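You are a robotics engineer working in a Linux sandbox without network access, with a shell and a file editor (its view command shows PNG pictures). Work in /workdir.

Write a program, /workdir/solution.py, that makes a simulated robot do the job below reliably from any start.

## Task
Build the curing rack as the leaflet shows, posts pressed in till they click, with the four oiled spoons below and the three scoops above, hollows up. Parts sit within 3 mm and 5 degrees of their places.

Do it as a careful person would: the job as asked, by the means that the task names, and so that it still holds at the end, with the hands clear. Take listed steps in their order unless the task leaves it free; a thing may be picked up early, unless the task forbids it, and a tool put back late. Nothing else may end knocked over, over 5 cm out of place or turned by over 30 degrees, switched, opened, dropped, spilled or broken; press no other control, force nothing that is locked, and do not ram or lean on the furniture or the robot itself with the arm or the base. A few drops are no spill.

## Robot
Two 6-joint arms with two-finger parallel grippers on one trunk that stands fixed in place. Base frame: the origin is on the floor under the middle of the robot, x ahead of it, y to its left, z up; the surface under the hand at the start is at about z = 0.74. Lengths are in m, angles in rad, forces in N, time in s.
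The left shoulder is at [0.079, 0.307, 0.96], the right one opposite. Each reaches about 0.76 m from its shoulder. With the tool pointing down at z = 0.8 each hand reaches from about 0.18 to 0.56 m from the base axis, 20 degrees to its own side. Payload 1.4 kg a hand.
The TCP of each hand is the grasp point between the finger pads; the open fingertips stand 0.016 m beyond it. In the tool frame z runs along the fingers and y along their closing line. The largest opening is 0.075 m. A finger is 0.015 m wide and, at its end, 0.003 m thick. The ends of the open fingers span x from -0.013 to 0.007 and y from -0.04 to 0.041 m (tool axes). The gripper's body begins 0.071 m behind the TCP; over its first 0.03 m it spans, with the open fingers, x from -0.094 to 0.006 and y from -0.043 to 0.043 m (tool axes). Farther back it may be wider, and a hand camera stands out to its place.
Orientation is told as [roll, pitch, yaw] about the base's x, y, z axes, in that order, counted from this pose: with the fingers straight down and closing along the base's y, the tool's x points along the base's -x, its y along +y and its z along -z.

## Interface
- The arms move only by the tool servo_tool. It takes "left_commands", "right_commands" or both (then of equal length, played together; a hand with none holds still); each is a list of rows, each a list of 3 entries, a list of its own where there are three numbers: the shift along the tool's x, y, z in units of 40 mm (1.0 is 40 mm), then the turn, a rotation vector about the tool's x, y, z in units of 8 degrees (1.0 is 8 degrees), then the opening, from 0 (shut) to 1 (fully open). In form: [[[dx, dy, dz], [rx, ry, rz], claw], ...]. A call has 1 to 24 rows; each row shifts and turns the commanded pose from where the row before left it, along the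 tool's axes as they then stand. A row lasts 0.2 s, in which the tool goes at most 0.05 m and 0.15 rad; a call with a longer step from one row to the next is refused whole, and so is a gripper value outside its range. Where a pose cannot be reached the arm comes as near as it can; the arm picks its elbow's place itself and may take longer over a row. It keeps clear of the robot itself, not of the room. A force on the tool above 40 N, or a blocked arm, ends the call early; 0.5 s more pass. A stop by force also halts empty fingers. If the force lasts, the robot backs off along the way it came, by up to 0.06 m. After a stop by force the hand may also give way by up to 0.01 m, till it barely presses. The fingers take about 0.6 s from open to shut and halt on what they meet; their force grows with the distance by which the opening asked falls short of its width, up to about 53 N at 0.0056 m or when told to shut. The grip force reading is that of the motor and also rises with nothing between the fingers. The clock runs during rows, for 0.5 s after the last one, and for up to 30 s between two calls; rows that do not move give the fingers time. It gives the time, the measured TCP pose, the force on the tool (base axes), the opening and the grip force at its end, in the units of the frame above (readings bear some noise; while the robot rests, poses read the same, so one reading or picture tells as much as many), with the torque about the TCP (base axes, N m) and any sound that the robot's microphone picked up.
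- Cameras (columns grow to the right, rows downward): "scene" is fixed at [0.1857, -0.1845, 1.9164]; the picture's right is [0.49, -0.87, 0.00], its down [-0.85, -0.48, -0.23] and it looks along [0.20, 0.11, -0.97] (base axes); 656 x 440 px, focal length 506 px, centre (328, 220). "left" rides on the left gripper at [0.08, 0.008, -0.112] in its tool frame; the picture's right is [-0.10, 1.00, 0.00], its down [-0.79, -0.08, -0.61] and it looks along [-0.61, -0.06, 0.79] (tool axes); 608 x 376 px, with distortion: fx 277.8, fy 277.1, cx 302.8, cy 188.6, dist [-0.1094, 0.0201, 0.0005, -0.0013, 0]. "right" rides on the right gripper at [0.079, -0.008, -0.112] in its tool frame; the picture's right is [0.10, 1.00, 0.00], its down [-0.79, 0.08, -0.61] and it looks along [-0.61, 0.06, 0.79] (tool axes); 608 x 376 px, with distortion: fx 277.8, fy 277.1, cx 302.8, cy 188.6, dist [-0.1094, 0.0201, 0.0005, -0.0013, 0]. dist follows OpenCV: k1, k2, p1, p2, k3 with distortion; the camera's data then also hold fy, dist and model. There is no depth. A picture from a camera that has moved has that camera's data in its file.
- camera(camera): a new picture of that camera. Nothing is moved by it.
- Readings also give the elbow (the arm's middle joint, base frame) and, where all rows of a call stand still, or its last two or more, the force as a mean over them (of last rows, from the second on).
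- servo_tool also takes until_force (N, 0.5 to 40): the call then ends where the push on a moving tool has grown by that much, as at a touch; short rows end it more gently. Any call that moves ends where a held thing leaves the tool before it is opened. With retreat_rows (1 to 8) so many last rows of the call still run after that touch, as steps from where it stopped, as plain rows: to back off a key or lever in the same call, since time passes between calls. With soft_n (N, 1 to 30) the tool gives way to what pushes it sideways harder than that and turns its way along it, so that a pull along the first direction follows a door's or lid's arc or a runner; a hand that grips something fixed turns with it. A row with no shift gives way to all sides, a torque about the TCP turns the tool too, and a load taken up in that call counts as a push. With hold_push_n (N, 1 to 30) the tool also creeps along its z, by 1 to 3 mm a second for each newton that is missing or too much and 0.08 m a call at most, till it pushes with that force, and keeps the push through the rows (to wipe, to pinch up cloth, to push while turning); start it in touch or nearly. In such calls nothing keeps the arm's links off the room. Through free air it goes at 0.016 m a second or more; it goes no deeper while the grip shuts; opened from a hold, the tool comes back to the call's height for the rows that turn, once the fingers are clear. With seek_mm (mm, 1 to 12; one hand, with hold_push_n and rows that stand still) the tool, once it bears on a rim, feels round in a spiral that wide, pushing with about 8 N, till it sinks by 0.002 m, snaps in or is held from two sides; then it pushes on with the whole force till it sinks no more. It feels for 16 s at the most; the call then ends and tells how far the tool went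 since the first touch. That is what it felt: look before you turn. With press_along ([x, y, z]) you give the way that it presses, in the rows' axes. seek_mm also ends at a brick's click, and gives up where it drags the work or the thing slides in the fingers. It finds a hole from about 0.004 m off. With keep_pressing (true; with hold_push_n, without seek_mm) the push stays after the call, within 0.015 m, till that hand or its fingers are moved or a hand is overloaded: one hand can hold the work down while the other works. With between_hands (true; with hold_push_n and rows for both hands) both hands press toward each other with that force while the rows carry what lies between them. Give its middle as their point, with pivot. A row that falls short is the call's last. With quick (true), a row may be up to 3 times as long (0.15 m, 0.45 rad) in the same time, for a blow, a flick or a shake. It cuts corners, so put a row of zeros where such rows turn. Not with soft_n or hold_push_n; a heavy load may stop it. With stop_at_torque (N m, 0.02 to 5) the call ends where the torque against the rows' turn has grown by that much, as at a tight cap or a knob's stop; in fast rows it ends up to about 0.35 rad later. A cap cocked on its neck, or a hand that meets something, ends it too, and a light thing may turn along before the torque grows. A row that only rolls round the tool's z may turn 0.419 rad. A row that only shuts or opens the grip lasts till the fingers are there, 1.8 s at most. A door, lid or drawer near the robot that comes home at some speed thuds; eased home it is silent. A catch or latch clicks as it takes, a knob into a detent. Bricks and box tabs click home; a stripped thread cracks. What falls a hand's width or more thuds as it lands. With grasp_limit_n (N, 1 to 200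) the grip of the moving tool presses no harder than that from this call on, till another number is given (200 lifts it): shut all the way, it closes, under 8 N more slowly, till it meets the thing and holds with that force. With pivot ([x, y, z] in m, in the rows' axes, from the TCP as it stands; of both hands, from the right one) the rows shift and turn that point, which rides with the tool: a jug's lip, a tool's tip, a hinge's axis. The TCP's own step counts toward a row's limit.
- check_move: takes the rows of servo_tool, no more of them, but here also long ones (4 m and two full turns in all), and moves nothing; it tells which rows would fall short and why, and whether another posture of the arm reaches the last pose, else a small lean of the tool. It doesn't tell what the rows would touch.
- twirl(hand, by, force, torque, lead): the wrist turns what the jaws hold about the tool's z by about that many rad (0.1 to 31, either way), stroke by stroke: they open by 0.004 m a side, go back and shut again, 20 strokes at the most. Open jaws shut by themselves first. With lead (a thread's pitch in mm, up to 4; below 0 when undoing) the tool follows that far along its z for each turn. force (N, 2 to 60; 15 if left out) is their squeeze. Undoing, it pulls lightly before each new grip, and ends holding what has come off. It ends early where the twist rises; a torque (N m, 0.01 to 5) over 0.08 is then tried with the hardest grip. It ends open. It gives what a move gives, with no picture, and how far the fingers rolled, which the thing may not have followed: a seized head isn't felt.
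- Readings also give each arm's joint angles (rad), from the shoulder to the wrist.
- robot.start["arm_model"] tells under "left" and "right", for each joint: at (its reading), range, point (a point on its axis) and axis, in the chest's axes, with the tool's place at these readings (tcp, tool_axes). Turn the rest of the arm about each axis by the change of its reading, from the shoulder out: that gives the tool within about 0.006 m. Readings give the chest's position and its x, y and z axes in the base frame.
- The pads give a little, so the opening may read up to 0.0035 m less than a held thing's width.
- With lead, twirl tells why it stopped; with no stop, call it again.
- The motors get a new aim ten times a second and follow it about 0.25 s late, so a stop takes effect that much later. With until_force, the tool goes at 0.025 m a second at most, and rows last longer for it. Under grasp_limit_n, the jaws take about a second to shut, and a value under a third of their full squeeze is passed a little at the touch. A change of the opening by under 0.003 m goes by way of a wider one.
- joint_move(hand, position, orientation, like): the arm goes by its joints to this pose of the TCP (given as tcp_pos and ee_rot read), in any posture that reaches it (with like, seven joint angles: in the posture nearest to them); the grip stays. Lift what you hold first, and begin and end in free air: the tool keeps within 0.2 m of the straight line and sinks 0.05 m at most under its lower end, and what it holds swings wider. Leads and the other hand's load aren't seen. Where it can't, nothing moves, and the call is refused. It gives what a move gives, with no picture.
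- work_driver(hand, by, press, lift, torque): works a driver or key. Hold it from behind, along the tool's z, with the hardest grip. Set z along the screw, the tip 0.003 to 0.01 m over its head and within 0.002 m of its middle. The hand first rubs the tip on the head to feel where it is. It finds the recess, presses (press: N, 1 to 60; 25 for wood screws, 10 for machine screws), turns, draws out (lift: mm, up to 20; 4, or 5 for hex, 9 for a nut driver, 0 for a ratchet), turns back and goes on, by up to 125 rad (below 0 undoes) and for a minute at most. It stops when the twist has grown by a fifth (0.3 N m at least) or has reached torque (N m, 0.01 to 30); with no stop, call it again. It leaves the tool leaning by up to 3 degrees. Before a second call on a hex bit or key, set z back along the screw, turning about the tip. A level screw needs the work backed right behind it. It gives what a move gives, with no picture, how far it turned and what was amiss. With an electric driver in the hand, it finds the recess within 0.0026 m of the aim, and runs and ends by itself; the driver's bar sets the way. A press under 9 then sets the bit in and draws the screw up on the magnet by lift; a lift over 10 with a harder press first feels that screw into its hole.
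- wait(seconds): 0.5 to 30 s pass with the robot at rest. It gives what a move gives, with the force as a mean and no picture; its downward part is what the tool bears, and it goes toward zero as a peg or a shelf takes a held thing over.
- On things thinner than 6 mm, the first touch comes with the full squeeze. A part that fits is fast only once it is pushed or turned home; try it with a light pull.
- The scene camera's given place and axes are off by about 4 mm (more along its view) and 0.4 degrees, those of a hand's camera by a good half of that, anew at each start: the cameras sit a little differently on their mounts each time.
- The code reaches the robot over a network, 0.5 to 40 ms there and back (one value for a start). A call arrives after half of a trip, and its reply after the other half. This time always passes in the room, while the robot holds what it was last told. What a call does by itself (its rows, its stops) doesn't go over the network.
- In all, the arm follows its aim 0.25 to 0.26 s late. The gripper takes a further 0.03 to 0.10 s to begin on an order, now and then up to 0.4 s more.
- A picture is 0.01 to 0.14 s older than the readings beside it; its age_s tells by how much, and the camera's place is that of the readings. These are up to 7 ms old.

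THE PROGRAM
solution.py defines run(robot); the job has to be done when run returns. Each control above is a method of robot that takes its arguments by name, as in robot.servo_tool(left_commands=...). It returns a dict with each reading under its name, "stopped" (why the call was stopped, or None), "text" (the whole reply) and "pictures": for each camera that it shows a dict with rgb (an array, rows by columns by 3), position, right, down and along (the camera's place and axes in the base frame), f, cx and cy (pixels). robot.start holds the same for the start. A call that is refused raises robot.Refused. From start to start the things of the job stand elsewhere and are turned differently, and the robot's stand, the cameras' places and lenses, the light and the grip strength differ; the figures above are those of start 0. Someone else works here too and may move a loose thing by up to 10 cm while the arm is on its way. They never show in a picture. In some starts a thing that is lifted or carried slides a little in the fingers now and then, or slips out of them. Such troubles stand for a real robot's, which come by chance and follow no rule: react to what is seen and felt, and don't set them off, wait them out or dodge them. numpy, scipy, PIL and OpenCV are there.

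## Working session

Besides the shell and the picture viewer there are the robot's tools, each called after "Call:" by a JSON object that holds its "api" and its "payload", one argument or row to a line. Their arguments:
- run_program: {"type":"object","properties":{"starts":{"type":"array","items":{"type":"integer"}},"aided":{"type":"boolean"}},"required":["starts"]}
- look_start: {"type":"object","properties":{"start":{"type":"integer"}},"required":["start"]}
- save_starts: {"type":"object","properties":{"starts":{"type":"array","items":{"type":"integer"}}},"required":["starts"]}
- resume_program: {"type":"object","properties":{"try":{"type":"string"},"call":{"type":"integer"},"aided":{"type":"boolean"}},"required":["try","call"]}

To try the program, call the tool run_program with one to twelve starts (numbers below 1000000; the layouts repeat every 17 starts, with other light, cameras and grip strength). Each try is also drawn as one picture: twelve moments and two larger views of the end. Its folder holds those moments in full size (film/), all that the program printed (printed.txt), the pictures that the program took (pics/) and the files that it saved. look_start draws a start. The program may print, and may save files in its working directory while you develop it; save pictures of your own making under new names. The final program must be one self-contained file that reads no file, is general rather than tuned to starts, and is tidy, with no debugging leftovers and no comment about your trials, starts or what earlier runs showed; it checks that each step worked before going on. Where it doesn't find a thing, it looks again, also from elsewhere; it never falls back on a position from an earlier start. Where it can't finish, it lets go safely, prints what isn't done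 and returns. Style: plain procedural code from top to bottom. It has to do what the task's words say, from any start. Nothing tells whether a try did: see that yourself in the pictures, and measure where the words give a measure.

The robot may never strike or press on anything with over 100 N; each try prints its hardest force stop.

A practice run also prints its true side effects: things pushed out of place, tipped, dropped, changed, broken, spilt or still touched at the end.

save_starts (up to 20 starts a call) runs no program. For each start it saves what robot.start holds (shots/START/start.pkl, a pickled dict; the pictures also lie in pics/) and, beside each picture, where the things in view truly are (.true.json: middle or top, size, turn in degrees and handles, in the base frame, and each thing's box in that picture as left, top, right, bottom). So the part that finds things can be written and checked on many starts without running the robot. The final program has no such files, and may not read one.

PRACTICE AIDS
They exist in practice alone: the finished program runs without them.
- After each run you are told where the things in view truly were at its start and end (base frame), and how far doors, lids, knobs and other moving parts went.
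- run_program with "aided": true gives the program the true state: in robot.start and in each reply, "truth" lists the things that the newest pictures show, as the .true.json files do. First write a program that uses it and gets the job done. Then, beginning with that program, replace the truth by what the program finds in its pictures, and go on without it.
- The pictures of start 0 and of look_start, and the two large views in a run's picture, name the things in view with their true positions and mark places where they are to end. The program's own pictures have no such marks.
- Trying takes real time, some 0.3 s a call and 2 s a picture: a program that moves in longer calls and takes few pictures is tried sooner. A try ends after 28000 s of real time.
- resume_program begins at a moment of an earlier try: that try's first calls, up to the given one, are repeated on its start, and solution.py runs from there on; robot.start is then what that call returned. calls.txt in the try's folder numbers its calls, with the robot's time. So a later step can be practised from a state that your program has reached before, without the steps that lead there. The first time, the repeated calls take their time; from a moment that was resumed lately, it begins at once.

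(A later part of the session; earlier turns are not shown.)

```bash
cd /workdir && cat src/30_estimate.py src/40_fit.py
```

```text
# ---------------------------------------------------------------- the estimate
#
# A thing is a dict with its kind, its pose on its parent (None, the board, a tool, ...) and its
# slot in the covariance. A tool has 18 numbers there: errors of its joints' zeros, errors that
# depend on the posture, and the error of its base.

ZERO_SIGMA = np.full(6, 1.3 * DEG)
WOBBLE_SIGMA = np.array([0.08, 0.1, 0.1, 0.15, 0.15, 0.15]) * DEG
BASE_SIGMA = np.array([1.5, 1.5, 2.5, 0.6 * DEG, 0.6 * DEG, 0.01 * DEG])
MOUNT_SIGMA = np.array([2.5, 2.5, 2.5, 0.3 * DEG, 0.3 * DEG, 0.3 * DEG])
FLAT_SIGMA = np.array([6, 6, 0.15, 0.1 * DEG, 0.1 * DEG, 4 * DEG])


def new_slot(state, sigma):
    start = len(state["covariance"])
    state["covariance"] = np.pad(state["covariance"], (0, len(sigma)))
    slot = slice(start, start + len(sigma))
    state["covariance"][slot, slot] = np.diag(np.square(sigma))
    return slot


def add_thing(state, kind, pose, sigma, parent=None):
    thing = dict(kind=kind, pose=pose, parent=parent, slot=new_slot(state, sigma), doubts=0)
    state["things"].append(thing)
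    return thing


def remove_thing(state, thing):
    state["things"] = [t for t in state["things"] if t is not thing]


def things_of(state, *kinds):
    return [t for t in state["things"] if t["kind"] in kinds]


def world_pose(thing):
    return thing["pose"] if thing["parent"] is None else world_pose(thing["parent"]) @ thing["pose"]


def set_pose(state, thing, pose, parent, sigma, axes=None):
    """Forgets what was known of a thing. Sigma is along its own axes or those of the pose axes."""
    thing["pose"] = pose if parent is None else inverse(world_pose(parent)) @ pose
    thing["parent"], thing["doubts"] = parent, 0
    spread = np.diag(sigma) if axes is None else adjoint(inverse(pose) @ axes) * sigma
    slot, covariance = thing["slot"], state["covariance"]
    covariance[slot, :] = covariance[:, slot] = 0
    covariance[slot, slot] = spread @ spread.T


def loosen(state, thing, sigma, axes=None):
    """Allows for a thing having moved by about sigma."""
    spread = np.diag(sigma) if axes is None else adjoint(inverse(world_pose(thing)) @ axes) * sigma
    state["covariance"][thing["slot"], thing["slot"]] += spread @ spread.T


def pose_tool(tool):
    """Sets a tool's true pose, and how it depends on the arm's errors, from the joint readings."""
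    errors = tool["errors"]
    base = tool["base"] @ motion(errors[12:])
    frames = joint_frames(base, tool["angles"] + tool["droop"] + errors[:6] + errors[6:12])
    tool["pose"] = frames[-1]
    back = inverse(frames[-1])
    joints = np.array([adjoint(back @ f)[:, 3 + axis] for f, axis in zip(frames, JOINT_AXES)]).T
    tool["jacobian"] = np.hstack([joints, joints, adjoint(back @ base)])


def true_base(tool):
    return tool["base"] @ motion(tool["errors"][12:])


def readings_for(tool, pose):
    """The joint readings at which the tool truly stands at pose, and their slack."""
    angles, _ = joint_angles(true_base(tool), pose)
    angles = angles - droop(angles) - tool["errors"][:6] - tool["errors"][6:12]
    return angles, np.minimum(angles - JOINT_LOW, JOINT_HIGH - angles).min()


def set_posture(state, hand, angles, opening):
    """Takes new readings of an arm; what was learnt about its former posture fades."""
    tool = state["tools"][hand]
    kept = np.exp(-length(angles - tool["angles"]) / 1.0)
    wobble = slice(tool["slot"].start + 6, tool["slot"].start + 12)
    covariance = state["covariance"]
    covariance[wobble, :] *= kept
    covariance[:, wobble] *= kept
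    covariance[wobble, wobble] += np.diag(WOBBLE_SIGMA ** 2) * (1 - kept ** 2)
    tool["errors"][6:12] *= kept
    tool.update(angles=angles, droop=droop(angles), opening=opening)
    for finger, side in zip(tool["fingers"], (1, -1)):
        finger["pose"] = shift(0, side * opening / 2, 0)
    pose_tool(tool)


def jacobian(state, thing, frame):
    """How the numbers of the estimate move a thing, as a motion in the axes of frame."""
    result = np.zeros((6, len(state["covariance"])))
    back = inverse(frame)
    while thing is not None:
        if thing["slot"] is not None:
            result[:, thing["slot"]] = adjoint(back @ world_pose(thing)) @ thing.get("jacobian", np.eye(6))
        thing = thing["parent"]
    return result


def fuse(state, rows, information, gradient):
    """Kalman update with a measurement of the motion rows @ numbers."""
    spread = state["covariance"] @ rows.T
    gain = spread @ np.linalg.inv(np.eye(6) + information @ rows @ spread)
    change = gain @ gradient
    covariance = state["covariance"] - gain @ information @ spread.T
    state["covariance"] = (covariance + covariance.T) / 2
    for tool in state["tools"].values():
        tool["errors"] += change[tool["slot"]]
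        pose_tool(tool)
    for thing in state["things"] + [tool["camera"] for tool in state["tools"].values()]:
        if thing["slot"] is not None:
            thing["pose"] = thing["pose"] @ motion(change[thing["slot"]])


def read_pose(reply, hand):
    pose = shift(*np.array(reply[hand + "_tcp_pos"]) * 1000 - [0, 0, TABLE_HEIGHT])
    pose[:3, :3] = Rotation.from_euler("xyz", reply[hand + "_ee_rot"]).as_matrix()
    return pose @ turn(1, np.pi)


def read_camera(picture):
    pose = shift(*np.array(picture["position"]) * 1000 - [0, 0, TABLE_HEIGHT])
    u, _, v = np.linalg.svd(np.array([picture["right"], picture["down"], picture["along"]]).T)
    pose[:3, :3] = u @ v
    return pose


def take_readings(state, reply):
    for hand, tool in state["tools"].items():
        angles, _ = joint_angles(tool["base"], read_pose(reply, hand))
        set_posture(state, hand, angles, 1000 * reply[hand + "_gripper_width"])


def new_state(robot):
    start = robot.start
    state = dict(robot=robot, covariance=np.zeros((0, 0)), things=[], tools={},
                 random=np.random.default_rng(0))
    chest = np.array(start["chest position"]) * 1000 - [0, 0, TABLE_HEIGHT]
    for hand, side in SIDE.items():
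        mount = inverse(read_pose(start, hand)) @ read_camera(start["pictures"][hand])
        tool = dict(hand=hand, parent=None, base=shift(*chest + [60, 300 * side, 0]), mount=mount,
                    slot=new_slot(state, np.r_[ZERO_SIGMA, WOBBLE_SIGMA, BASE_SIGMA]),
                    errors=np.zeros(18), angles=np.zeros(6), command=read_pose(start, hand),
                    claw=1.0, held=None, tints=[])
        tool["camera"] = dict(parent=tool, pose=mount, slot=new_slot(state, MOUNT_SIGMA))
        parts = [dict(kind=kind, parent=tool, pose=np.eye(4), slot=None, doubts=0)
                 for kind in ("finger+", "finger-", "palm")]
        tool["fingers"] = parts[:2]
        state["things"] += parts
        state["tools"][hand] = tool
    take_readings(state, start)
    return state


# ---------------------------------------------------------------- fitting outlines to pictures
#
# Colours are (brightness, redness, blueness) as logarithms, relative to the table's colour.
# For each material: the colour of a level face, that of an upright one, and their spread.

LOOKS = np.array([
    [(0.00, 0.00, 0.00), (0.00, 0.00, 0.00), (0.28, 0.05, 0.05)],
    [(0.24, 0.42, -0.29), (-0.55, 0.42, -0.34), (0.25, 0.07, 0.08)],
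    [(0.45, 0.37, -0.14), (-0.45, 0.41, -0.22), (0.28, 0.07, 0.07)],
    [(0.50, 0.37, -0.15), (-0.05, 0.45, -0.25), (0.30, 0.08, 0.08)],
    [(0.61, 0.24, -0.08), (0.00, 0.30, -0.20), (0.28, 0.07, 0.10)],
    [(0.30, 0.31, -0.22), (0.10, 0.31, -0.22), (0.25, 0.06, 0.14)],
    [(-0.22, 0.31, -0.01), (-1.05, 0.32, -0.12), (0.33, 0.10, 0.07)],
    [(-0.70, 0.49, -0.35), (-0.70, 0.49, -0.35), (0.45, 0.15, 0.18)],
    [(-1.40, 0.43, -0.11), (-1.40, 0.43, -0.11), (0.55, 0.14, 0.10)],
    [(0.70, 0.17, 0.07), (0.60, 0.17, 0.07), (0.30, 0.07, 0.08)],
    [(-0.55, 0.18, 0.06), (-0.75, 0.19, 0.05), (0.30, 0.06, 0.06)],
    [(-0.55, 0.18, 0.06), (-0.75, 0.19, 0.05), (0.30, 0.06, 0.06)]])
TABLE_TINT = np.array([0.8, -0.18, -0.09])
VIEW_SIGMA = np.array([0.15, 0.15, 0.15, 0.08 * DEG, 0.08 * DEG, 0.08 * DEG])
EDGE_SIGMA = 0.55


def log_colour(rgb):
    logs = np.log(np.maximum(rgb, 0) + np.float32(5))
    return np.stack([logs.mean(-1), logs[..., 0] - logs[..., 1], logs[..., 2] - logs[..., 1]], -1)


def plain_colour(colour):
    green = colour[..., 0] - (colour[..., 1] + colour[..., 2]) / 3
    return np.exp(np.stack([green + colour[..., 1], green, green + colour[..., 2]], -1)) - 5


def project(view, points):
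    """Pixels of points in the camera's axes; those outside the lens's field land far off."""
    depth = np.maximum(points[..., 2], 1)
    x, y = points[..., 0] / depth, points[..., 1] / depth
    k1, k2, p1, p2, k3 = view["dist"]
    r = np.minimum(x * x + y * y, 3)
    scale = 1 + r * (k1 + r * (k2 + r * k3))
    u = x * scale + 2 * p1 * x * y + p2 * (r + 2 * x * x)
    v = y * scale + p1 * (r + 2 * y * y) + 2 * p2 * x * y
    pixels = np.stack([view["f"] * u + view["cx"], view["fy"] * v + view["cy"]], -1)
    return np.where(((r < 3) & (depth > 1))[..., None], pixels, -1000).astype(np.float32)


def in_picture(view, pixels, border):
    return ((pixels > border) & (pixels < view["size"] - 1 - border)).all(-1)


def sample(image, pixels):
    return cv2.remap(image, pixels[..., 0], pixels[..., 1], cv2.INTER_LINEAR, borderMode=cv2.BORDER_REPLICATE)


def new_view(state, hand, picture):
    """Prepares a picture: the arm's posture in it and the colour of the table in its light."""
    tool = state["tools"][hand]
    rgb = cv2.GaussianBlur(picture["rgb"].astype(np.float32), (0, 0), 0.6)
    angles, _ = joint_angles(tool["base"], read_camera(picture) @ inverse(tool["mount"]))
    view = {key: picture[key] for key in ("f", "fy", "cx", "cy", "dist")}
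    view.update(hand=hand, rgb=rgb, size=np.array(rgb.shape[1::-1]), angles=angles, opening=tool["opening"])
    colours = log_colour(rgb[2::4, 2::4]).reshape(-1, 3)
    if tool["tints"]:
        table = np.median(tool["tints"], 0)
    else:
        table = np.median(log_colour(rgb[320:360, 220:390]).reshape(-1, 3), 0) + TABLE_TINT
    for width in (0.08, 0.06, 0.05, 0.04):
        near = length((colours - table) / [0.7, width, width]) < 1
        if near.mean() > 0.04:
            table = np.median(colours[near], 0)
    if near.mean() > 0.1:
        tool["tints"].append(table)
    view["table"] = table
    return view


def recall(state, view):
    """Puts the estimate's arm where it stood for a view."""
    set_posture(state, view["hand"], view["angles"], view["opening"])
    return state["tools"][view["hand"]]["camera"]


def stage(state, view):
    """The things that may show in a view, with their poses."""
    other = state["tools"][OTHER[view["hand"]]]
    return [(thing, world_pose(thing)) for thing in state["things"] if thing["parent"] is not other]


def cast(scene, eye, rays):
    """What the rays meet first: distance, index in the scene (-1: table), material and normal."""
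    distance = eye[2] / np.maximum(-rays[:, 2], 1e-3)
    owner = np.full(len(rays), -1)
    material = np.full(len(rays), TABLE)
    normal = np.tile([0.0, 0.0, 1.0], (len(rays), 1))
    for index, (thing, pose) in enumerate(scene):
        shape = SHAPES[thing["kind"]]
        origin = (eye - pose[:3, 3]) @ pose[:3, :3]
        local = rays @ pose[:3, :3] + 1e-9
        a, b = (shape["low"] - origin) / local, (shape["high"] - origin) / local
        near = np.flatnonzero(np.maximum(np.minimum(a, b).max(1), 0) < np.minimum(np.maximum(a, b).min(1), distance))
        if not len(near):
            continue
        planes = shape["planes"]
        slope = local[near].astype(np.float32) @ planes[:, :3].T + np.float32(1e-9)
        crossing = -(planes[:, :3] @ origin + planes[:, 3]).astype(np.float32) / slope
        entries = np.where(slope < 0, crossing, np.float32(0))
        enter = np.maximum.reduceat(entries, shape["starts"], 1)
        leave = np.minimum.reduceat(np.where(slope > 0, crossing, np.float32(1e9)), shape["starts"], 1)
        first = np.where((enter < leave) & (enter > 0), enter, np.float32(1e9)).min(1)
        hit = first < distance[near]
        near, first = near[hit], first[hit]
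        facing = planes[(entries[hit] == first[:, None]).argmax(1), :3]
        distance[near], owner[near], material[near] = first, index, shape["material"]
        normal[near] = facing @ pose[:3, :3].T
        spot = origin + local[near] * first[:, None]
        for x, y, z, a, b in shape["holes"]:
            material[near[length((spot - [x, y, z]) / [a, b, 0.3]) < 1]] = shape["lining"]
    return distance, owner, material, normal


def shade(material, normal):
    upright = (1 - np.clip(normal[..., 2:], 0, 1)) ** 2.5
    return LOOKS[material, 0] * (1 - upright) + LOOKS[material, 1] * upright


def outline(scene, index, view, camera, most):
    """Points on the edges of a thing that should show in a view, with the colours beside them."""
    thing, pose = scene[index]
    shape = SHAPES[thing["kind"]]
    to_camera = inverse(camera) @ pose
    eye = inverse(to_camera)[:3, 3]
    front = ((eye - shape["points"])[:, None] * shape["normals"]).sum(-1) > 0
    chosen = np.flatnonzero((front[:, 0] != front[:, 1]) | front[:, 0] & shape["sharp"])
    points, tangents = shape["points"][chosen], shape["tangents"][chosen]
    pixels = project(view, apply(to_camera, points))
    along = project(view, apply(to_camera, points + 0.2 * tangents)) - pixels
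    spans = length(along) / 0.2 * shape["spans"][chosen] * in_picture(view, pixels, 3)
    step = max(3, spans.sum() / most)
    picks = np.searchsorted(np.cumsum(spans), np.arange(step / 2, spans.sum(), step))
    if len(picks) < 6:
        return None
    points, pixels, along = points[picks], pixels[picks], unit(along[picks])
    across = unit(np.cross(points - eye, tangents[picks]))
    sideways = along[:, ::-1] * [1, -1]
    scale = ((project(view, apply(to_camera, points + 0.2 * across)) - pixels) * sideways).sum(1) / 0.2
    sideways, scale = sideways * np.sign(scale)[:, None], np.maximum(abs(scale), 0.05)
    beside = points + np.array([-2.2, -0.3, 0.3, 2.2])[:, None, None] * across / scale[:, None]
    hits = cast(scene, camera[:3, 3], unit(beside - eye).reshape(-1, 3) @ pose[:3, :3].T)
    distance, owner, material, normal = [h.reshape((4, -1) + h.shape[1:]) for h in hits]
    colour = shade(material, normal)
    before = distance < length(points - eye) - 1.5
    good = ~(before[1] & before[2]) & ~(before & (owner != index)).any(0) & (material != UNSEEN).all(0)
    good &= (length(colour[1] - colour[2]) > 0.1) & (length(colour[0] - colour[3]) > 0.15)
    for outer, inner in ((0, 1), (3, 2)):
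        rounded = shape["smooth"] & (owner[outer] == index) & (owner[inner] == index)
        good &= rounded | (length(colour[outer] - colour[inner]) < 0.3)
    if good.sum() < 6:
        return None
    return dict(pixels=pixels[good], along=along[good], sideways=sideways[good], step=step,
                rows=(scale[:, None] * np.c_[across, np.cross(points, across)])[good],
                colours=colour[::3, good], materials=material[::3, good], points=points[good])


def edge_peaks(view, edges, reach):
    """For each outline point the likeliest edges within reach pixels: offsets and weights."""
    offsets = np.arange(-int(reach) * 2 - 8, int(reach) * 2 + 9) / 2
    lines = edges["pixels"][:, None] + offsets[:, None] * edges["sideways"][:, None]
    profile = sum(sample(view["rgb"], (lines + k * edges["along"][:, None]).astype(np.float32))
                  for k in (-0.8, 0.8)) / 2
    expected = np.minimum(plain_colour(edges["colours"] + view["table"]), 255)
    contrast, grey = expected[1] - expected[0], unit(expected.sum(0))
    unsure = np.clip(2 - abs(edges["colours"][1, :, 0] - edges["colours"][0, :, 0]) / 0.25, 0, 1)
    contrast = contrast - grey * (unsure * (contrast * grey).sum(-1))[:, None]
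    slope = ((profile[:, 2:] - profile[:, :-2]) * unit(contrast)[:, None]).sum(-1)
    left, middle, right = slope[:, 2:-4], slope[:, 3:-3], slope[:, 4:-2]
    colour = log_colour(profile)
    misfit = 0
    for side, seen in enumerate((colour[:, :-8], colour[:, 8:])):
        error = (seen - log_colour(expected[side])[:, None]) / LOOKS[edges["materials"][side], 2][:, None]
        misfit = misfit + (error ** 2).sum(-1)
    strength = np.clip((middle - 1) / (0.15 * length(contrast)[:, None] + 0.1), 0, 1)
    weight = ((middle > left) & (middle >= right)) * strength / (1 + (misfit / 12) ** 2)
    place = offsets[4:-4] + 0.25 * (right - left) / np.maximum(2 * middle - left - right, 1e-6)
    best = np.argsort(-weight, 1)[:, :4]
    weight = np.take_along_axis(weight, best, 1)
    return np.take_along_axis(place, best, 1) * (weight > 0), weight


def match(state, rows, places, weights, mean, covariance, tries):
    """The motion that lays the outline on the edges found, searched from several beginnings."""
    precision = np.linalg.inv(covariance)
    spread = np.sqrt(((rows @ covariance) * rows).sum(1).mean())
    guesses = state["random"].normal(size=(tries, 6)) @ np.linalg.cholesky(covariance).T * 1.3 + mean
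    guesses[0] = 0
    products = (rows[:, :, None] * rows[:, None]).reshape(-1, 36)
    for sigma in np.geomspace(max(1.2, spread * 0.5), 0.8, 10):
        errors = places - (guesses @ rows.T)[..., None]
        likely = weights * np.exp(-0.5 * (errors / sigma) ** 2)
        total = likely.sum(-1) + 0.1
        trust = likely.sum(-1) / total
        normal = (trust @ products).reshape(-1, 6, 6) / sigma ** 2 + precision
        pull = ((likely * places).sum(-1) / total) @ rows / sigma ** 2 + precision @ mean
        guesses = np.linalg.solve(normal, pull[..., None])[..., 0]
    surprise = ((guesses - mean) @ precision * (guesses - mean)).sum(1)
    best = np.argmax(np.log(total).sum(1) / 4 - surprise / 2)
    worth = 1 / (EDGE_SIGMA ** 2 * (1 + len(rows) / 60))
    return dict(twist=guesses[best], surprise=surprise[best], support=likely[best].max(-1).mean(),
                information=(trust[best] @ products).reshape(6, 6) * worth,
                gradient=((likely[best] * places).sum(-1) / total[best]) @ rows * worth)


def measure(state, thing, view, most=160):
    """Fits a thing to a view. Nothing is changed yet; None where too little of it shows."""
    camera = state["tools"][view["hand"]]["camera"]
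    scene = stage(state, view)
    index = [t is thing for t, _ in scene].index(True)
    pose, eye = scene[index][1], world_pose(camera)
    rows = jacobian(state, thing, pose) - jacobian(state, camera, pose)
    noise = np.diag(VIEW_SIGMA ** 2)
    covariance = rows @ state["covariance"] @ rows.T + noise
    twist, fit = np.zeros(6), None
    for attempt in range(4):
        scene[index] = (thing, pose @ motion(twist))
        edges = outline(scene, index, view, eye, most)
        if edges is None:
            return None
        spread = np.sqrt(((edges["rows"] @ covariance) * edges["rows"]).sum(1).max())
        reach = np.clip(2.5 * spread + 2, 3, 30 if attempt == 0 else 5)
        places, weights = edge_peaks(view, edges, reach)
        fit = match(state, edges["rows"], places, weights, -twist, covariance,
                    24 if attempt == 0 and reach > 5 else 1)
        gradient = fit["gradient"] + fit["information"] @ twist
        twist = twist + fit["twist"]
        if abs(edges["rows"] @ fit["twist"]).max() < 1.5:
            break
    soften = np.linalg.inv(np.eye(6) + fit["information"] @ noise)
    fit.update(rows=rows, information=soften @ fit["information"], gradient=soften @ gradient,
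               twist=twist, shown=len(edges["rows"]) * edges["step"], edges=edges)
    return fit


def presence(state, thing, view):
    """Of 100 points in a thing, how many show like it in a view, and how many like the background."""
    camera = world_pose(state["tools"][view["hand"]]["camera"])
    points = apply(world_pose(thing), SHAPES[thing["kind"]]["inside"])
    pixels = project(view, apply(inverse(camera), points))
    shown = in_picture(view, pixels, 3)
    if not shown.any():
        return 0, 0
    rays = unit(points[shown] - camera[:3, 3])
    others = [entry for entry in stage(state, view) if entry[0] is not thing]
    front, behind = cast([(thing, world_pose(thing))], camera[:3, 3], rays), cast(others, camera[:3, 3], rays)
    seen = log_colour(sample(view["rgb"], pixels[None, shown])[0])
    own, other = [log_colour(np.minimum(plain_colour(shade(*hit[2:]) + view["table"]), 255)) for hit in (front, behind)]
    spread = [0.6, 0.08, 0.12]
    telling = (front[0] < behind[0]) & (length((own - other) / spread) > 2) & (behind[2] != UNSEEN)
    alike = length((seen - own) / spread) < length((seen - other) / spread)
    return (telling & alike).sum(), (telling & ~alike).sum()


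def accept(state, fit):
    fuse(state, fit["rows"], fit["information"], fit["gradient"])
```

```bash
cd /workdir && cat src/50_find.py
```

```text
# ---------------------------------------------------------------- finding things

CELL = 2.5
MAP_CORNER = np.array([130.0, -800.0])
MAP_SHAPE = (288, 680)
FIELD_CELL = np.array([5.0, 5.0, 10.0])
NOTHING = 255
COMBS = ("spoon bowl comb", "spoon handle comb", "scoop bowl comb", "scoop handle comb")
STOCK = {"post": 4, "spacer": 4, "spoon": 4, "scoop": 3, "holder": 1, "spoon rest": 1, "scoop rest": 1,
         **dict.fromkeys(COMBS, 1)}
SEARCH_SIGMA = np.array([5, 5, 0.15, 0.1 * DEG, 0.1 * DEG, 3 * DEG])
ASKEW_SIGMA = np.array([5, 5, 5, 14 * DEG, 6 * DEG, 4 * DEG])
BEDDED_SIGMA = np.array([0.4, 0.4, 0.4, 0.4 * DEG, 0.4 * DEG, 0.3 * DEG])


def map_points(height, stride=1):
    x, y = np.meshgrid(*[np.arange(0, n, stride) * CELL for n in MAP_SHAPE], indexing="ij")
    return np.stack([x + MAP_CORNER[0], y + MAP_CORNER[1], np.full(x.shape, float(height))], -1)


def owners(state, view, things):
    """For each pixel, whether one of the things should show there or close by."""
    camera = world_pose(recall(state, view))
    width, height = view["size"] // 4
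    pixels = np.stack(grid(np.arange(height), np.arange(width))[::-1], -1) * 4 + 1.5
    lens = np.array([[view["f"], 0, view["cx"]], [0, view["fy"], view["cy"]], [0, 0, 1]])
    rays = cv2.undistortPoints(pixels[:, None], lens, np.array(view["dist"], float))[:, 0]
    rays = unit(np.c_[rays, np.ones(len(rays))]) @ camera[:3, :3].T
    hit = cast([(t, world_pose(t)) for t in things], camera[:3, 3], rays)[1] >= 0
    hit = cv2.dilate(hit.reshape(height, width).astype(np.uint8), np.ones((3, 3)))
    return cv2.resize(hit, tuple(view["size"]), interpolation=cv2.INTER_NEAREST) > 0


def labels_of(state, view):
    """The material that each pixel looks like; NOTHING where the hand itself shows."""
    if "labels" not in view:
        colour = log_colour(view["rgb"])
        best = np.full(colour.shape[:2], 14, np.float32)
        labels = np.full(colour.shape[:2], UNSEEN, np.uint8)
        for material, face, label in ((TABLE, 0, TABLE), (OAK, 0, OAK), (BEECH, 0, BEECH), (PALE, 0, PALE),
                                      (HOLLOW, 0, HOLLOW), (DARK, 0, DARK), (DARK, 1, DARK),
                                      (BEECH, 1, HOLE), (PAPER, 0, PAPER), (STEEL, 1, STEEL)):
            expected = log_colour(np.minimum(plain_colour(LOOKS[material, face] + view["table"]), 255))
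            misfit = np.square((colour - expected.astype(np.float32)) / LOOKS[material, 2].astype(np.float32))
            misfit = misfit[..., 0] * (0.4 if material == TABLE else 1) + misfit[..., 1] + misfit[..., 2]
            labels[misfit < best] = label
            best = np.minimum(best, misfit)
        tool = state["tools"][view["hand"]]
        labels[owners(state, view, [t for t in state["things"] if t["parent"] is tool])] = NOTHING
        view["labels"] = labels
    return view["labels"]


def look_up(state, view, image, points):
    """An image's values where points show in a view, and how well it sees them."""
    camera = world_pose(recall(state, view))
    pixels = project(view, apply(inverse(camera), points).astype(np.float32))
    values = cv2.remap(image, pixels[..., 0], pixels[..., 1], cv2.INTER_NEAREST, borderValue=NOTHING)
    drop = camera[2, 3] - points[..., 2]
    return values, (values != NOTHING) * (np.maximum(drop, 0) / length(points - camera[:3, 3])) ** 6


def top_view(state, views, height, materials):
    """Seen from above: the share of each map cell at a height that shows the materials."""
    points = map_points(height)
    found, seen = np.zeros((2,) + MAP_SHAPE, np.float32)
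    for view in views:
        labels, weight = look_up(state, view, labels_of(state, view), points)
        found += weight * np.isin(labels, materials)
        seen += weight
    return found / (seen + 0.01), seen


def footprint(kind, pose, origin, size, cell=CELL):
    mask = np.zeros(size, np.uint8)
    for part in SHAPES[kind]["parts"]:
        corners = (apply(pose, part)[:, :2] - origin) / cell
        cv2.fillConvexPoly(mask, cv2.convexHull(np.round(corners[:, ::-1] * 16).astype(np.int32)), 1, shift=4)
    return mask


def candidates(share, kind, attitude, yaws, count, least):
    """The poses at which a thing's footprint best matches a top view, with their scores."""
    radius = length(apply(attitude, SHAPES[kind]["corners"])[:, :2]).max() + 12
    stride = 2 if radius > 110 else 1
    share, cell = cv2.blur(share, (2 * stride - 1,) * 2)[::stride, ::stride], CELL * stride
    half, margin = int(radius / cell) + 1, np.ones((8 // stride + 1,) * 2)
    best, best_yaw = np.zeros((2,) + share.shape, np.float32)
    for yaw in yaws:
        inside = footprint(kind, turn(2, yaw * DEG) @ attitude, -half * cell, (2 * half + 1,) * 2, cell)
        ring = cv2.dilate(inside, margin) - (cv2.dilate(inside, np.ones((3, 3))) if stride == 1 else inside)
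        kernel = inside / inside.sum() - ring / ring.sum()
        score = cv2.filter2D(share, -1, kernel.astype(np.float32), borderType=cv2.BORDER_CONSTANT)
        best_yaw[score > best] = yaw
        best = np.maximum(best, score)
    peaks = np.argwhere((best == cv2.dilate(best, margin)) & (best > least))
    found = [(best[i, j], shift(*MAP_CORNER + cell * np.array([i, j])) @ turn(2, best_yaw[i, j] * DEG))
             for i, j in peaks]
    return sorted(found, key=lambda f: -f[0])[:count]


def snapshot(state):
    movers = state["things"] + [tool["camera"] for tool in state["tools"].values()]
    return (state["covariance"].copy(), list(state["things"]), [(t, t["pose"]) for t in movers],
            [(tool, tool["errors"].copy(), tool["angles"], tool["opening"]) for tool in state["tools"].values()])


def restore(state, saved):
    state["covariance"], state["things"] = saved[0].copy(), list(saved[1])
    for thing, pose in saved[2]:
        thing["pose"] = pose
    for tool, errors, angles, opening in saved[3]:
        tool.update(errors=errors.copy(), angles=angles, droop=droop(angles), opening=opening)
        pose_tool(tool)


def best_views(state, views, kind, pose, count):
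    """The views that show a thing at pose best, the best one first."""
    points = apply(pose, SHAPES[kind]["points"][::max(1, len(SHAPES[kind]["points"]) // 60)])
    worth = []
    for view in views:
        weight = look_up(state, view, labels_of(state, view), points[None])[1]
        eye = world_pose(state["tools"][view["hand"]]["camera"])[:3, 3]
        worth.append((weight ** 0.3).mean() ** 2 / length(pose[:3, 3] - eye))
    return [views[i] for i in np.argsort(worth)[::-1][:count] if worth[i] > 0.15 * max(worth)]


def trial(state, views, kind, pose, sigma):
    """How well a thing near pose would explain the views (0 to 1), and its fitted pose."""
    saved = snapshot(state)
    thing = add_thing(state, kind, pose, sigma)
    shown, backed, votes = 0, 0, np.zeros(2)
    for repeat in range(2):
        for view in views:
            recall(state, view)
            fit = measure(state, thing, view, 110)
            if fit and fit["support"] > 0.25 and repeat == 0:
                accept(state, fit)
                ground(state, thing)
            if fit and repeat:
                shown, backed = shown + fit["shown"], backed + fit["shown"] * fit["support"]
                votes += presence(state, thing, view)
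        if thing["pose"] is pose:
            break
    pose = thing["pose"]
    restore(state, saved)
    return backed / (shown + 25) * min(1, (votes[0] + 1) / (votes.sum() + 1) / 0.9) ** 2, pose


def depth_in(kind, pose, points):
    """The distance of points from a thing's boxes, below zero inside them."""
    boxes = SHAPES[kind]["boxes"]
    local = apply(inverse(pose), points)[..., None, :]
    if kind in ("post", "spacer"):
        local[..., 0], local[..., 1] = length(local[..., :2]), 0
    beyond = np.maximum(boxes[:, 0] - local, local - boxes[:, 1])
    return (length(np.maximum(beyond, 0)) + np.minimum(beyond.max(-1), 0)).min(-1)


def taken(state, kind, pose):
    """Whether a thing at pose would lie within one that is known already."""
    points = apply(pose, SHAPES[kind]["inside"])
    for thing in state["things"]:
        alike = SHAPES[thing["kind"]]["material"] == SHAPES[kind]["material"]
        if thing["kind"] != "leaflet" and (depth_in(thing["kind"], world_pose(thing), points) < 9 * alike).mean() > 0.5:
            return True
    return False


def lowest_point(kind, pose):
    corners = apply(pose, SHAPES[kind]["corners"])
    return corners[corners[:, 2].argmin()]


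def ground(state, thing):
    """Takes into account that a thing cannot reach into the table."""
    point = lowest_point(thing["kind"], world_pose(thing))
    if point[2] < -0.5:
        information = np.diag([0, 0, 4.0, 0, 0, 0])
        fuse(state, jacobian(state, thing, shift(*point)), information, information[2] * -point[2])


def resting(kind, attitude, height=0.0):
    """The pose of a thing in an attitude with its middle over the origin, at a height."""
    corners = apply(attitude, SHAPES[kind]["corners"])
    low, high = corners.min(0), corners.max(0)
    return shift(*-(low + high)[:2] / 2, height - low[2]) @ attitude


def ways_to_lie(kind, tumbled):
    """For a kind: the materials that show, its footprint's attitude, its yaws, and what to try.

    Each try is a kind, a pose within the footprint's frame, and its spread along the table's axes.
    """
    level = np.eye(4)
    if kind in COMBS:
        rolls = (90, -90, 180) if tumbled else (0,)
        spread = SEARCH_SIGMA + tumbled * np.array([0, 0, 4, 3 * DEG, 3 * DEG, 0])
        return (BEECH, PALE), level, range(0, 180, 3), [
            (comb, resting(comb, turn(0, roll * DEG)), spread) for comb in COMBS for roll in rolls]
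    if kind in ("spoon", "scoop"):
        rolls = (90, -90, 180) if tumbled else (0, 45, -45)
        return (PALE, HOLLOW), level, range(0, 360, 6), [
            (kind, resting(kind, turn(0, roll * DEG), 3 if roll else 8), ASKEW_SIGMA) for roll in rolls]
    if kind == "post":
        lying = resting(kind, turn(1, 90 * DEG))
        return (BEECH,), lying, range(0, 180, 6), [(kind, shift(z=z) @ lying, ASKEW_SIGMA) for z in (0, 18)]
    if kind == "spacer":
        lying = [turn(2, yaw * DEG) @ resting(kind, turn(1, 90 * DEG)) for yaw in range(0, 180, 30)]
        spread = SEARCH_SIGMA + [0, 0, 0, 0, 0, 10 * DEG]
        poses = lying + [shift(z=18) @ p for p in lying + [level]] if tumbled else [level]
        return (DARK,), level, [0], [(kind, pose, spread) for pose in poses]
    return (DARK,), level, range(0, 180, 3), [(kind, level, SEARCH_SIGMA * [2, 1, 1, 1, 1, 1])]


def missing(state):
    """The kinds of the things that are not accounted for, one entry for each thing."""
    return [kind for kind, count in STOCK.items() for _ in range(count - len(things_of(state, kind)))]


def search(state, views, outlines, tumbled=False):
    """Adds the missing things that the views show; those of the given outlines compete."""
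    saved, wanted, results = snapshot(state), missing(state), []
    for kind in outlines:
        materials, attitude, yaws, tries = ways_to_lie(kind, tumbled)
        tries = [t for t in tries if t[0] in wanted]
        if not tries:
            continue
        height = 0.8 * apply(attitude, SHAPES[kind]["corners"])[:, 2].max() + 4
        share, _ = top_view(state, views, height, materials)
        share *= np.kron(state["table"] > 0, np.ones((2, 2), bool))
        for thing in state["things"]:
            if SHAPES[thing["kind"]]["material"] in materials:
                share *= 1 - footprint(thing["kind"], world_pose(thing), MAP_CORNER, MAP_SHAPE)
        count = sum(wanted.count(name) for name in {t[0] for t in tries}) + 4
        for score, place in candidates(share, kind, attitude, yaws, count, 0.2):
            chosen = best_views(state, views, kind, place @ attitude, 3)
            for name, pose, spread in tries:
                if not taken(state, name, place @ pose):
                    sigma = (abs(adjoint(inverse(pose))[3:, 3:]) @ spread.reshape(2, 3).T).T.ravel()
                    results.append((name, sigma) + trial(state, chosen, name, place @ pose, sigma))
    restore(state, saved)
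    found = []
    for name, sigma, support, pose in sorted(results, key=lambda r: -r[2]):
        real = support > 0.33 and lowest_point(name, pose)[2] > -4
        if real and name in missing(state) and not taken(state, name, pose):
            found.append(add_thing(state, name, pose, np.minimum(sigma, np.repeat([2, 5 * DEG], 3))))
            found[-1]["first"] = support
    refine(state, views, found)
    return found


def refine(state, views, things):
    """Fits things to earlier views."""
    for view in views:
        recall(state, view)
        for thing in things:
            fit = measure(state, thing, view)
            if fit and fit["support"] > 0.45 and fit["shown"] > 40 and fit["surprise"] < 30:
                accept(state, fit)
                ground(state, thing)


def find_board(state, views):
    """Finds the board and calibrates the arms on it, beginning with the clearest view."""
    saved = snapshot(state)
    guesses = []
    for view in views:
        share, _ = top_view(state, [view], BOARD_TOP, (OAK,))
        guesses += [(score, pose, view) for score, pose in
                    candidates(share, "board", np.eye(4), range(-120, -59, 5), 1, 0.3)]
    for _, pose, first in sorted(guesses, key=lambda g: -g[0])[:4]:
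        restore(state, saved)
        board = add_thing(state, "board", pose, np.array([25, 25, 0.05, 1e-4, 1e-4, 5 * DEG]))
        waiting, hands = [first] + [v for v in best_views(state, views, "board", pose, 9) if v is not first], []
        for least in (0.75, 0.65, 0.6):
            for view in list(waiting):
                recall(state, view)
                fit = measure(state, board, view)
                if fit and fit["support"] > least and fit["shown"] > (120 if view["hand"] in hands else 250):
                    accept(state, fit)
                    waiting = [v for v in waiting if v is not view]
                    hands.append(view["hand"])
        if len(hands) >= 3:
            state["hands"] = hands
            return board
    restore(state, saved)
    return None


def find_leaflet(state, views):
    """Finds the leaflet by its foot, which stands behind the board."""
    share, _ = top_view(state, views, 10, (PAPER,))
    across, ahead = grid(np.arange(-240, 241, 10), np.arange(-30, 41, 10))
    inside = (abs(across) < 210) & (ahead > 0)
    weight = np.where(inside, 1 / inside.sum(), -1 / (~inside).sum())
    x, y, yaw = grid(np.arange(75, 330, 8), np.arange(-300, 301, 12), np.arange(-15, 16, 3))
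    board = state["board"]["pose"]
    poses = shift(board[0, 3] + x, board[1, 3] + y) @ turn(2, (yaw - 90) * DEG)
    cells = (apply(poses, np.c_[across, ahead, 0 * ahead])[..., :2] - MAP_CORNER) / CELL
    scores = sample(share, cells[..., ::-1].astype(np.float32)) @ weight
    if scores.max() > 0.3:
        foot = poses[scores.argmax()]
        leaflet = add_thing(state, "leaflet", foot @ turn(0, 60 * DEG), np.zeros(6))
        loosen(state, leaflet, np.array([8, 6, 1, 2 * DEG, 0, 2 * DEG]), foot)
        for view in best_views(state, views, "leaflet", leaflet["pose"], 6) * 2:
            recall(state, view)
            fit = measure(state, leaflet, view)
            if fit and fit["support"] > 0.3:
                accept(state, fit)


def find_posts(state, views, holder):
    """Adds the posts that stand in the holder."""
    posts = [add_thing(state, "post", shift(x, 0, HOLDER_FLOOR), np.array([1, 1, 1, DEG, DEG, 1e-3]), holder)
             for x in (-75, -25, 25, 75)]
    for post in posts:
        supports = []
        for view in best_views(state, views, "post", world_pose(post), 5):
            recall(state, view)
            fit = measure(state, post, view)
            if fit and fit["shown"] > 40:
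                supports.append(fit["support"])
        if max(supports, default=0) < 0.4:
            remove_thing(state, post)


def obstacle_field(heights):
    """The distance of each cell from obstacles of the given heights and from the robot's stand."""
    heights = heights.copy()
    heights[:4, 60:260] = np.maximum(heights[:4, 60:260], 120)
    free = np.arange(0, 380, FIELD_CELL[2]) >= heights[..., None]
    return np.minimum(distance_transform_edt(free, FIELD_CELL) - 6, 100).astype(np.int8)


def map_table(state, views):
    """Maps how far each cell lies inside the table's edge."""
    share, seen = top_view(state, views, 0, (TABLE,))
    green = cv2.morphologyEx(((share > 0.7) & (seen > 0.02)).astype(np.uint8), cv2.MORPH_OPEN, np.ones((5, 5)))
    pieces = cv2.connectedComponents(green)[1]
    beside = cv2.dilate(footprint("board", state["board"]["pose"], MAP_CORNER, MAP_SHAPE), np.ones((41, 41)))
    joined = np.isin(pieces, pieces[(beside > 0) & (pieces > 0)]).astype(np.uint8)
    table = cv2.fillConvexPoly(np.zeros(MAP_SHAPE, np.uint8), cv2.convexHull(cv2.findNonZero(joined)), 1)
    state["table"] = cv2.distanceTransform(table, cv2.DIST_L2, 3)[::2, ::2] * CELL


def map_obstacles(state, views):
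    """Maps the height of whatever else stands on the table by carving out the free space."""
    levels = np.arange(5, 280, 15)
    points = np.vstack([map_points(z, 2) for z in levels])
    free = np.zeros(points.shape[:2], bool)
    for view in views:
        labels = labels_of(state, view)
        strange = (labels != TABLE) & ~owners(state, view, state["things"])
        strange = cv2.morphologyEx(strange.astype(np.uint8), cv2.MORPH_OPEN, np.ones((5, 5)))
        free |= look_up(state, view, np.where(labels == NOTHING, NOTHING, strange).astype(np.uint8), points)[0] == 0
    solid_so_far = np.cumprod(~free.reshape((len(levels),) + state["table"].shape), 0)
    heights = np.r_[0, levels + 15][solid_so_far.sum(0)] * (state["table"] > 12)
    heights = cv2.morphologyEx(heights.astype(np.float32), cv2.MORPH_OPEN, np.ones((2, 2)))
    state["heights"] = heights
    state["field"] = obstacle_field(heights)


def take_stock(state, views):
    """Finds what the views show of the board, the leaflet, the rests and the parts."""
    for view in views[::3]:
        recall(state, view)
        for finger in state["tools"][view["hand"]]["fingers"]:
            fit = measure(state, finger, view)
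            if fit and fit["support"] > 0.45:
                accept(state, fit)
    state["board"] = find_board(state, views)
    if state["board"] is None:
        return
    for view in views:
        view.pop("labels", None)
    map_table(state, views)
    find_leaflet(state, views)
    for _ in range(2):
        for outlines in (COMBS[:1], ["spoon", "scoop"], ["holder", "spoon rest", "scoop rest"], ["spacer"]):
            for thing in search(state, views, outlines):
                if thing["kind"] == "holder":
                    find_posts(state, views, thing)
    refine(state, views, [t for t in state["things"] if t["slot"] is not None and t["kind"] != "leaflet"])
```

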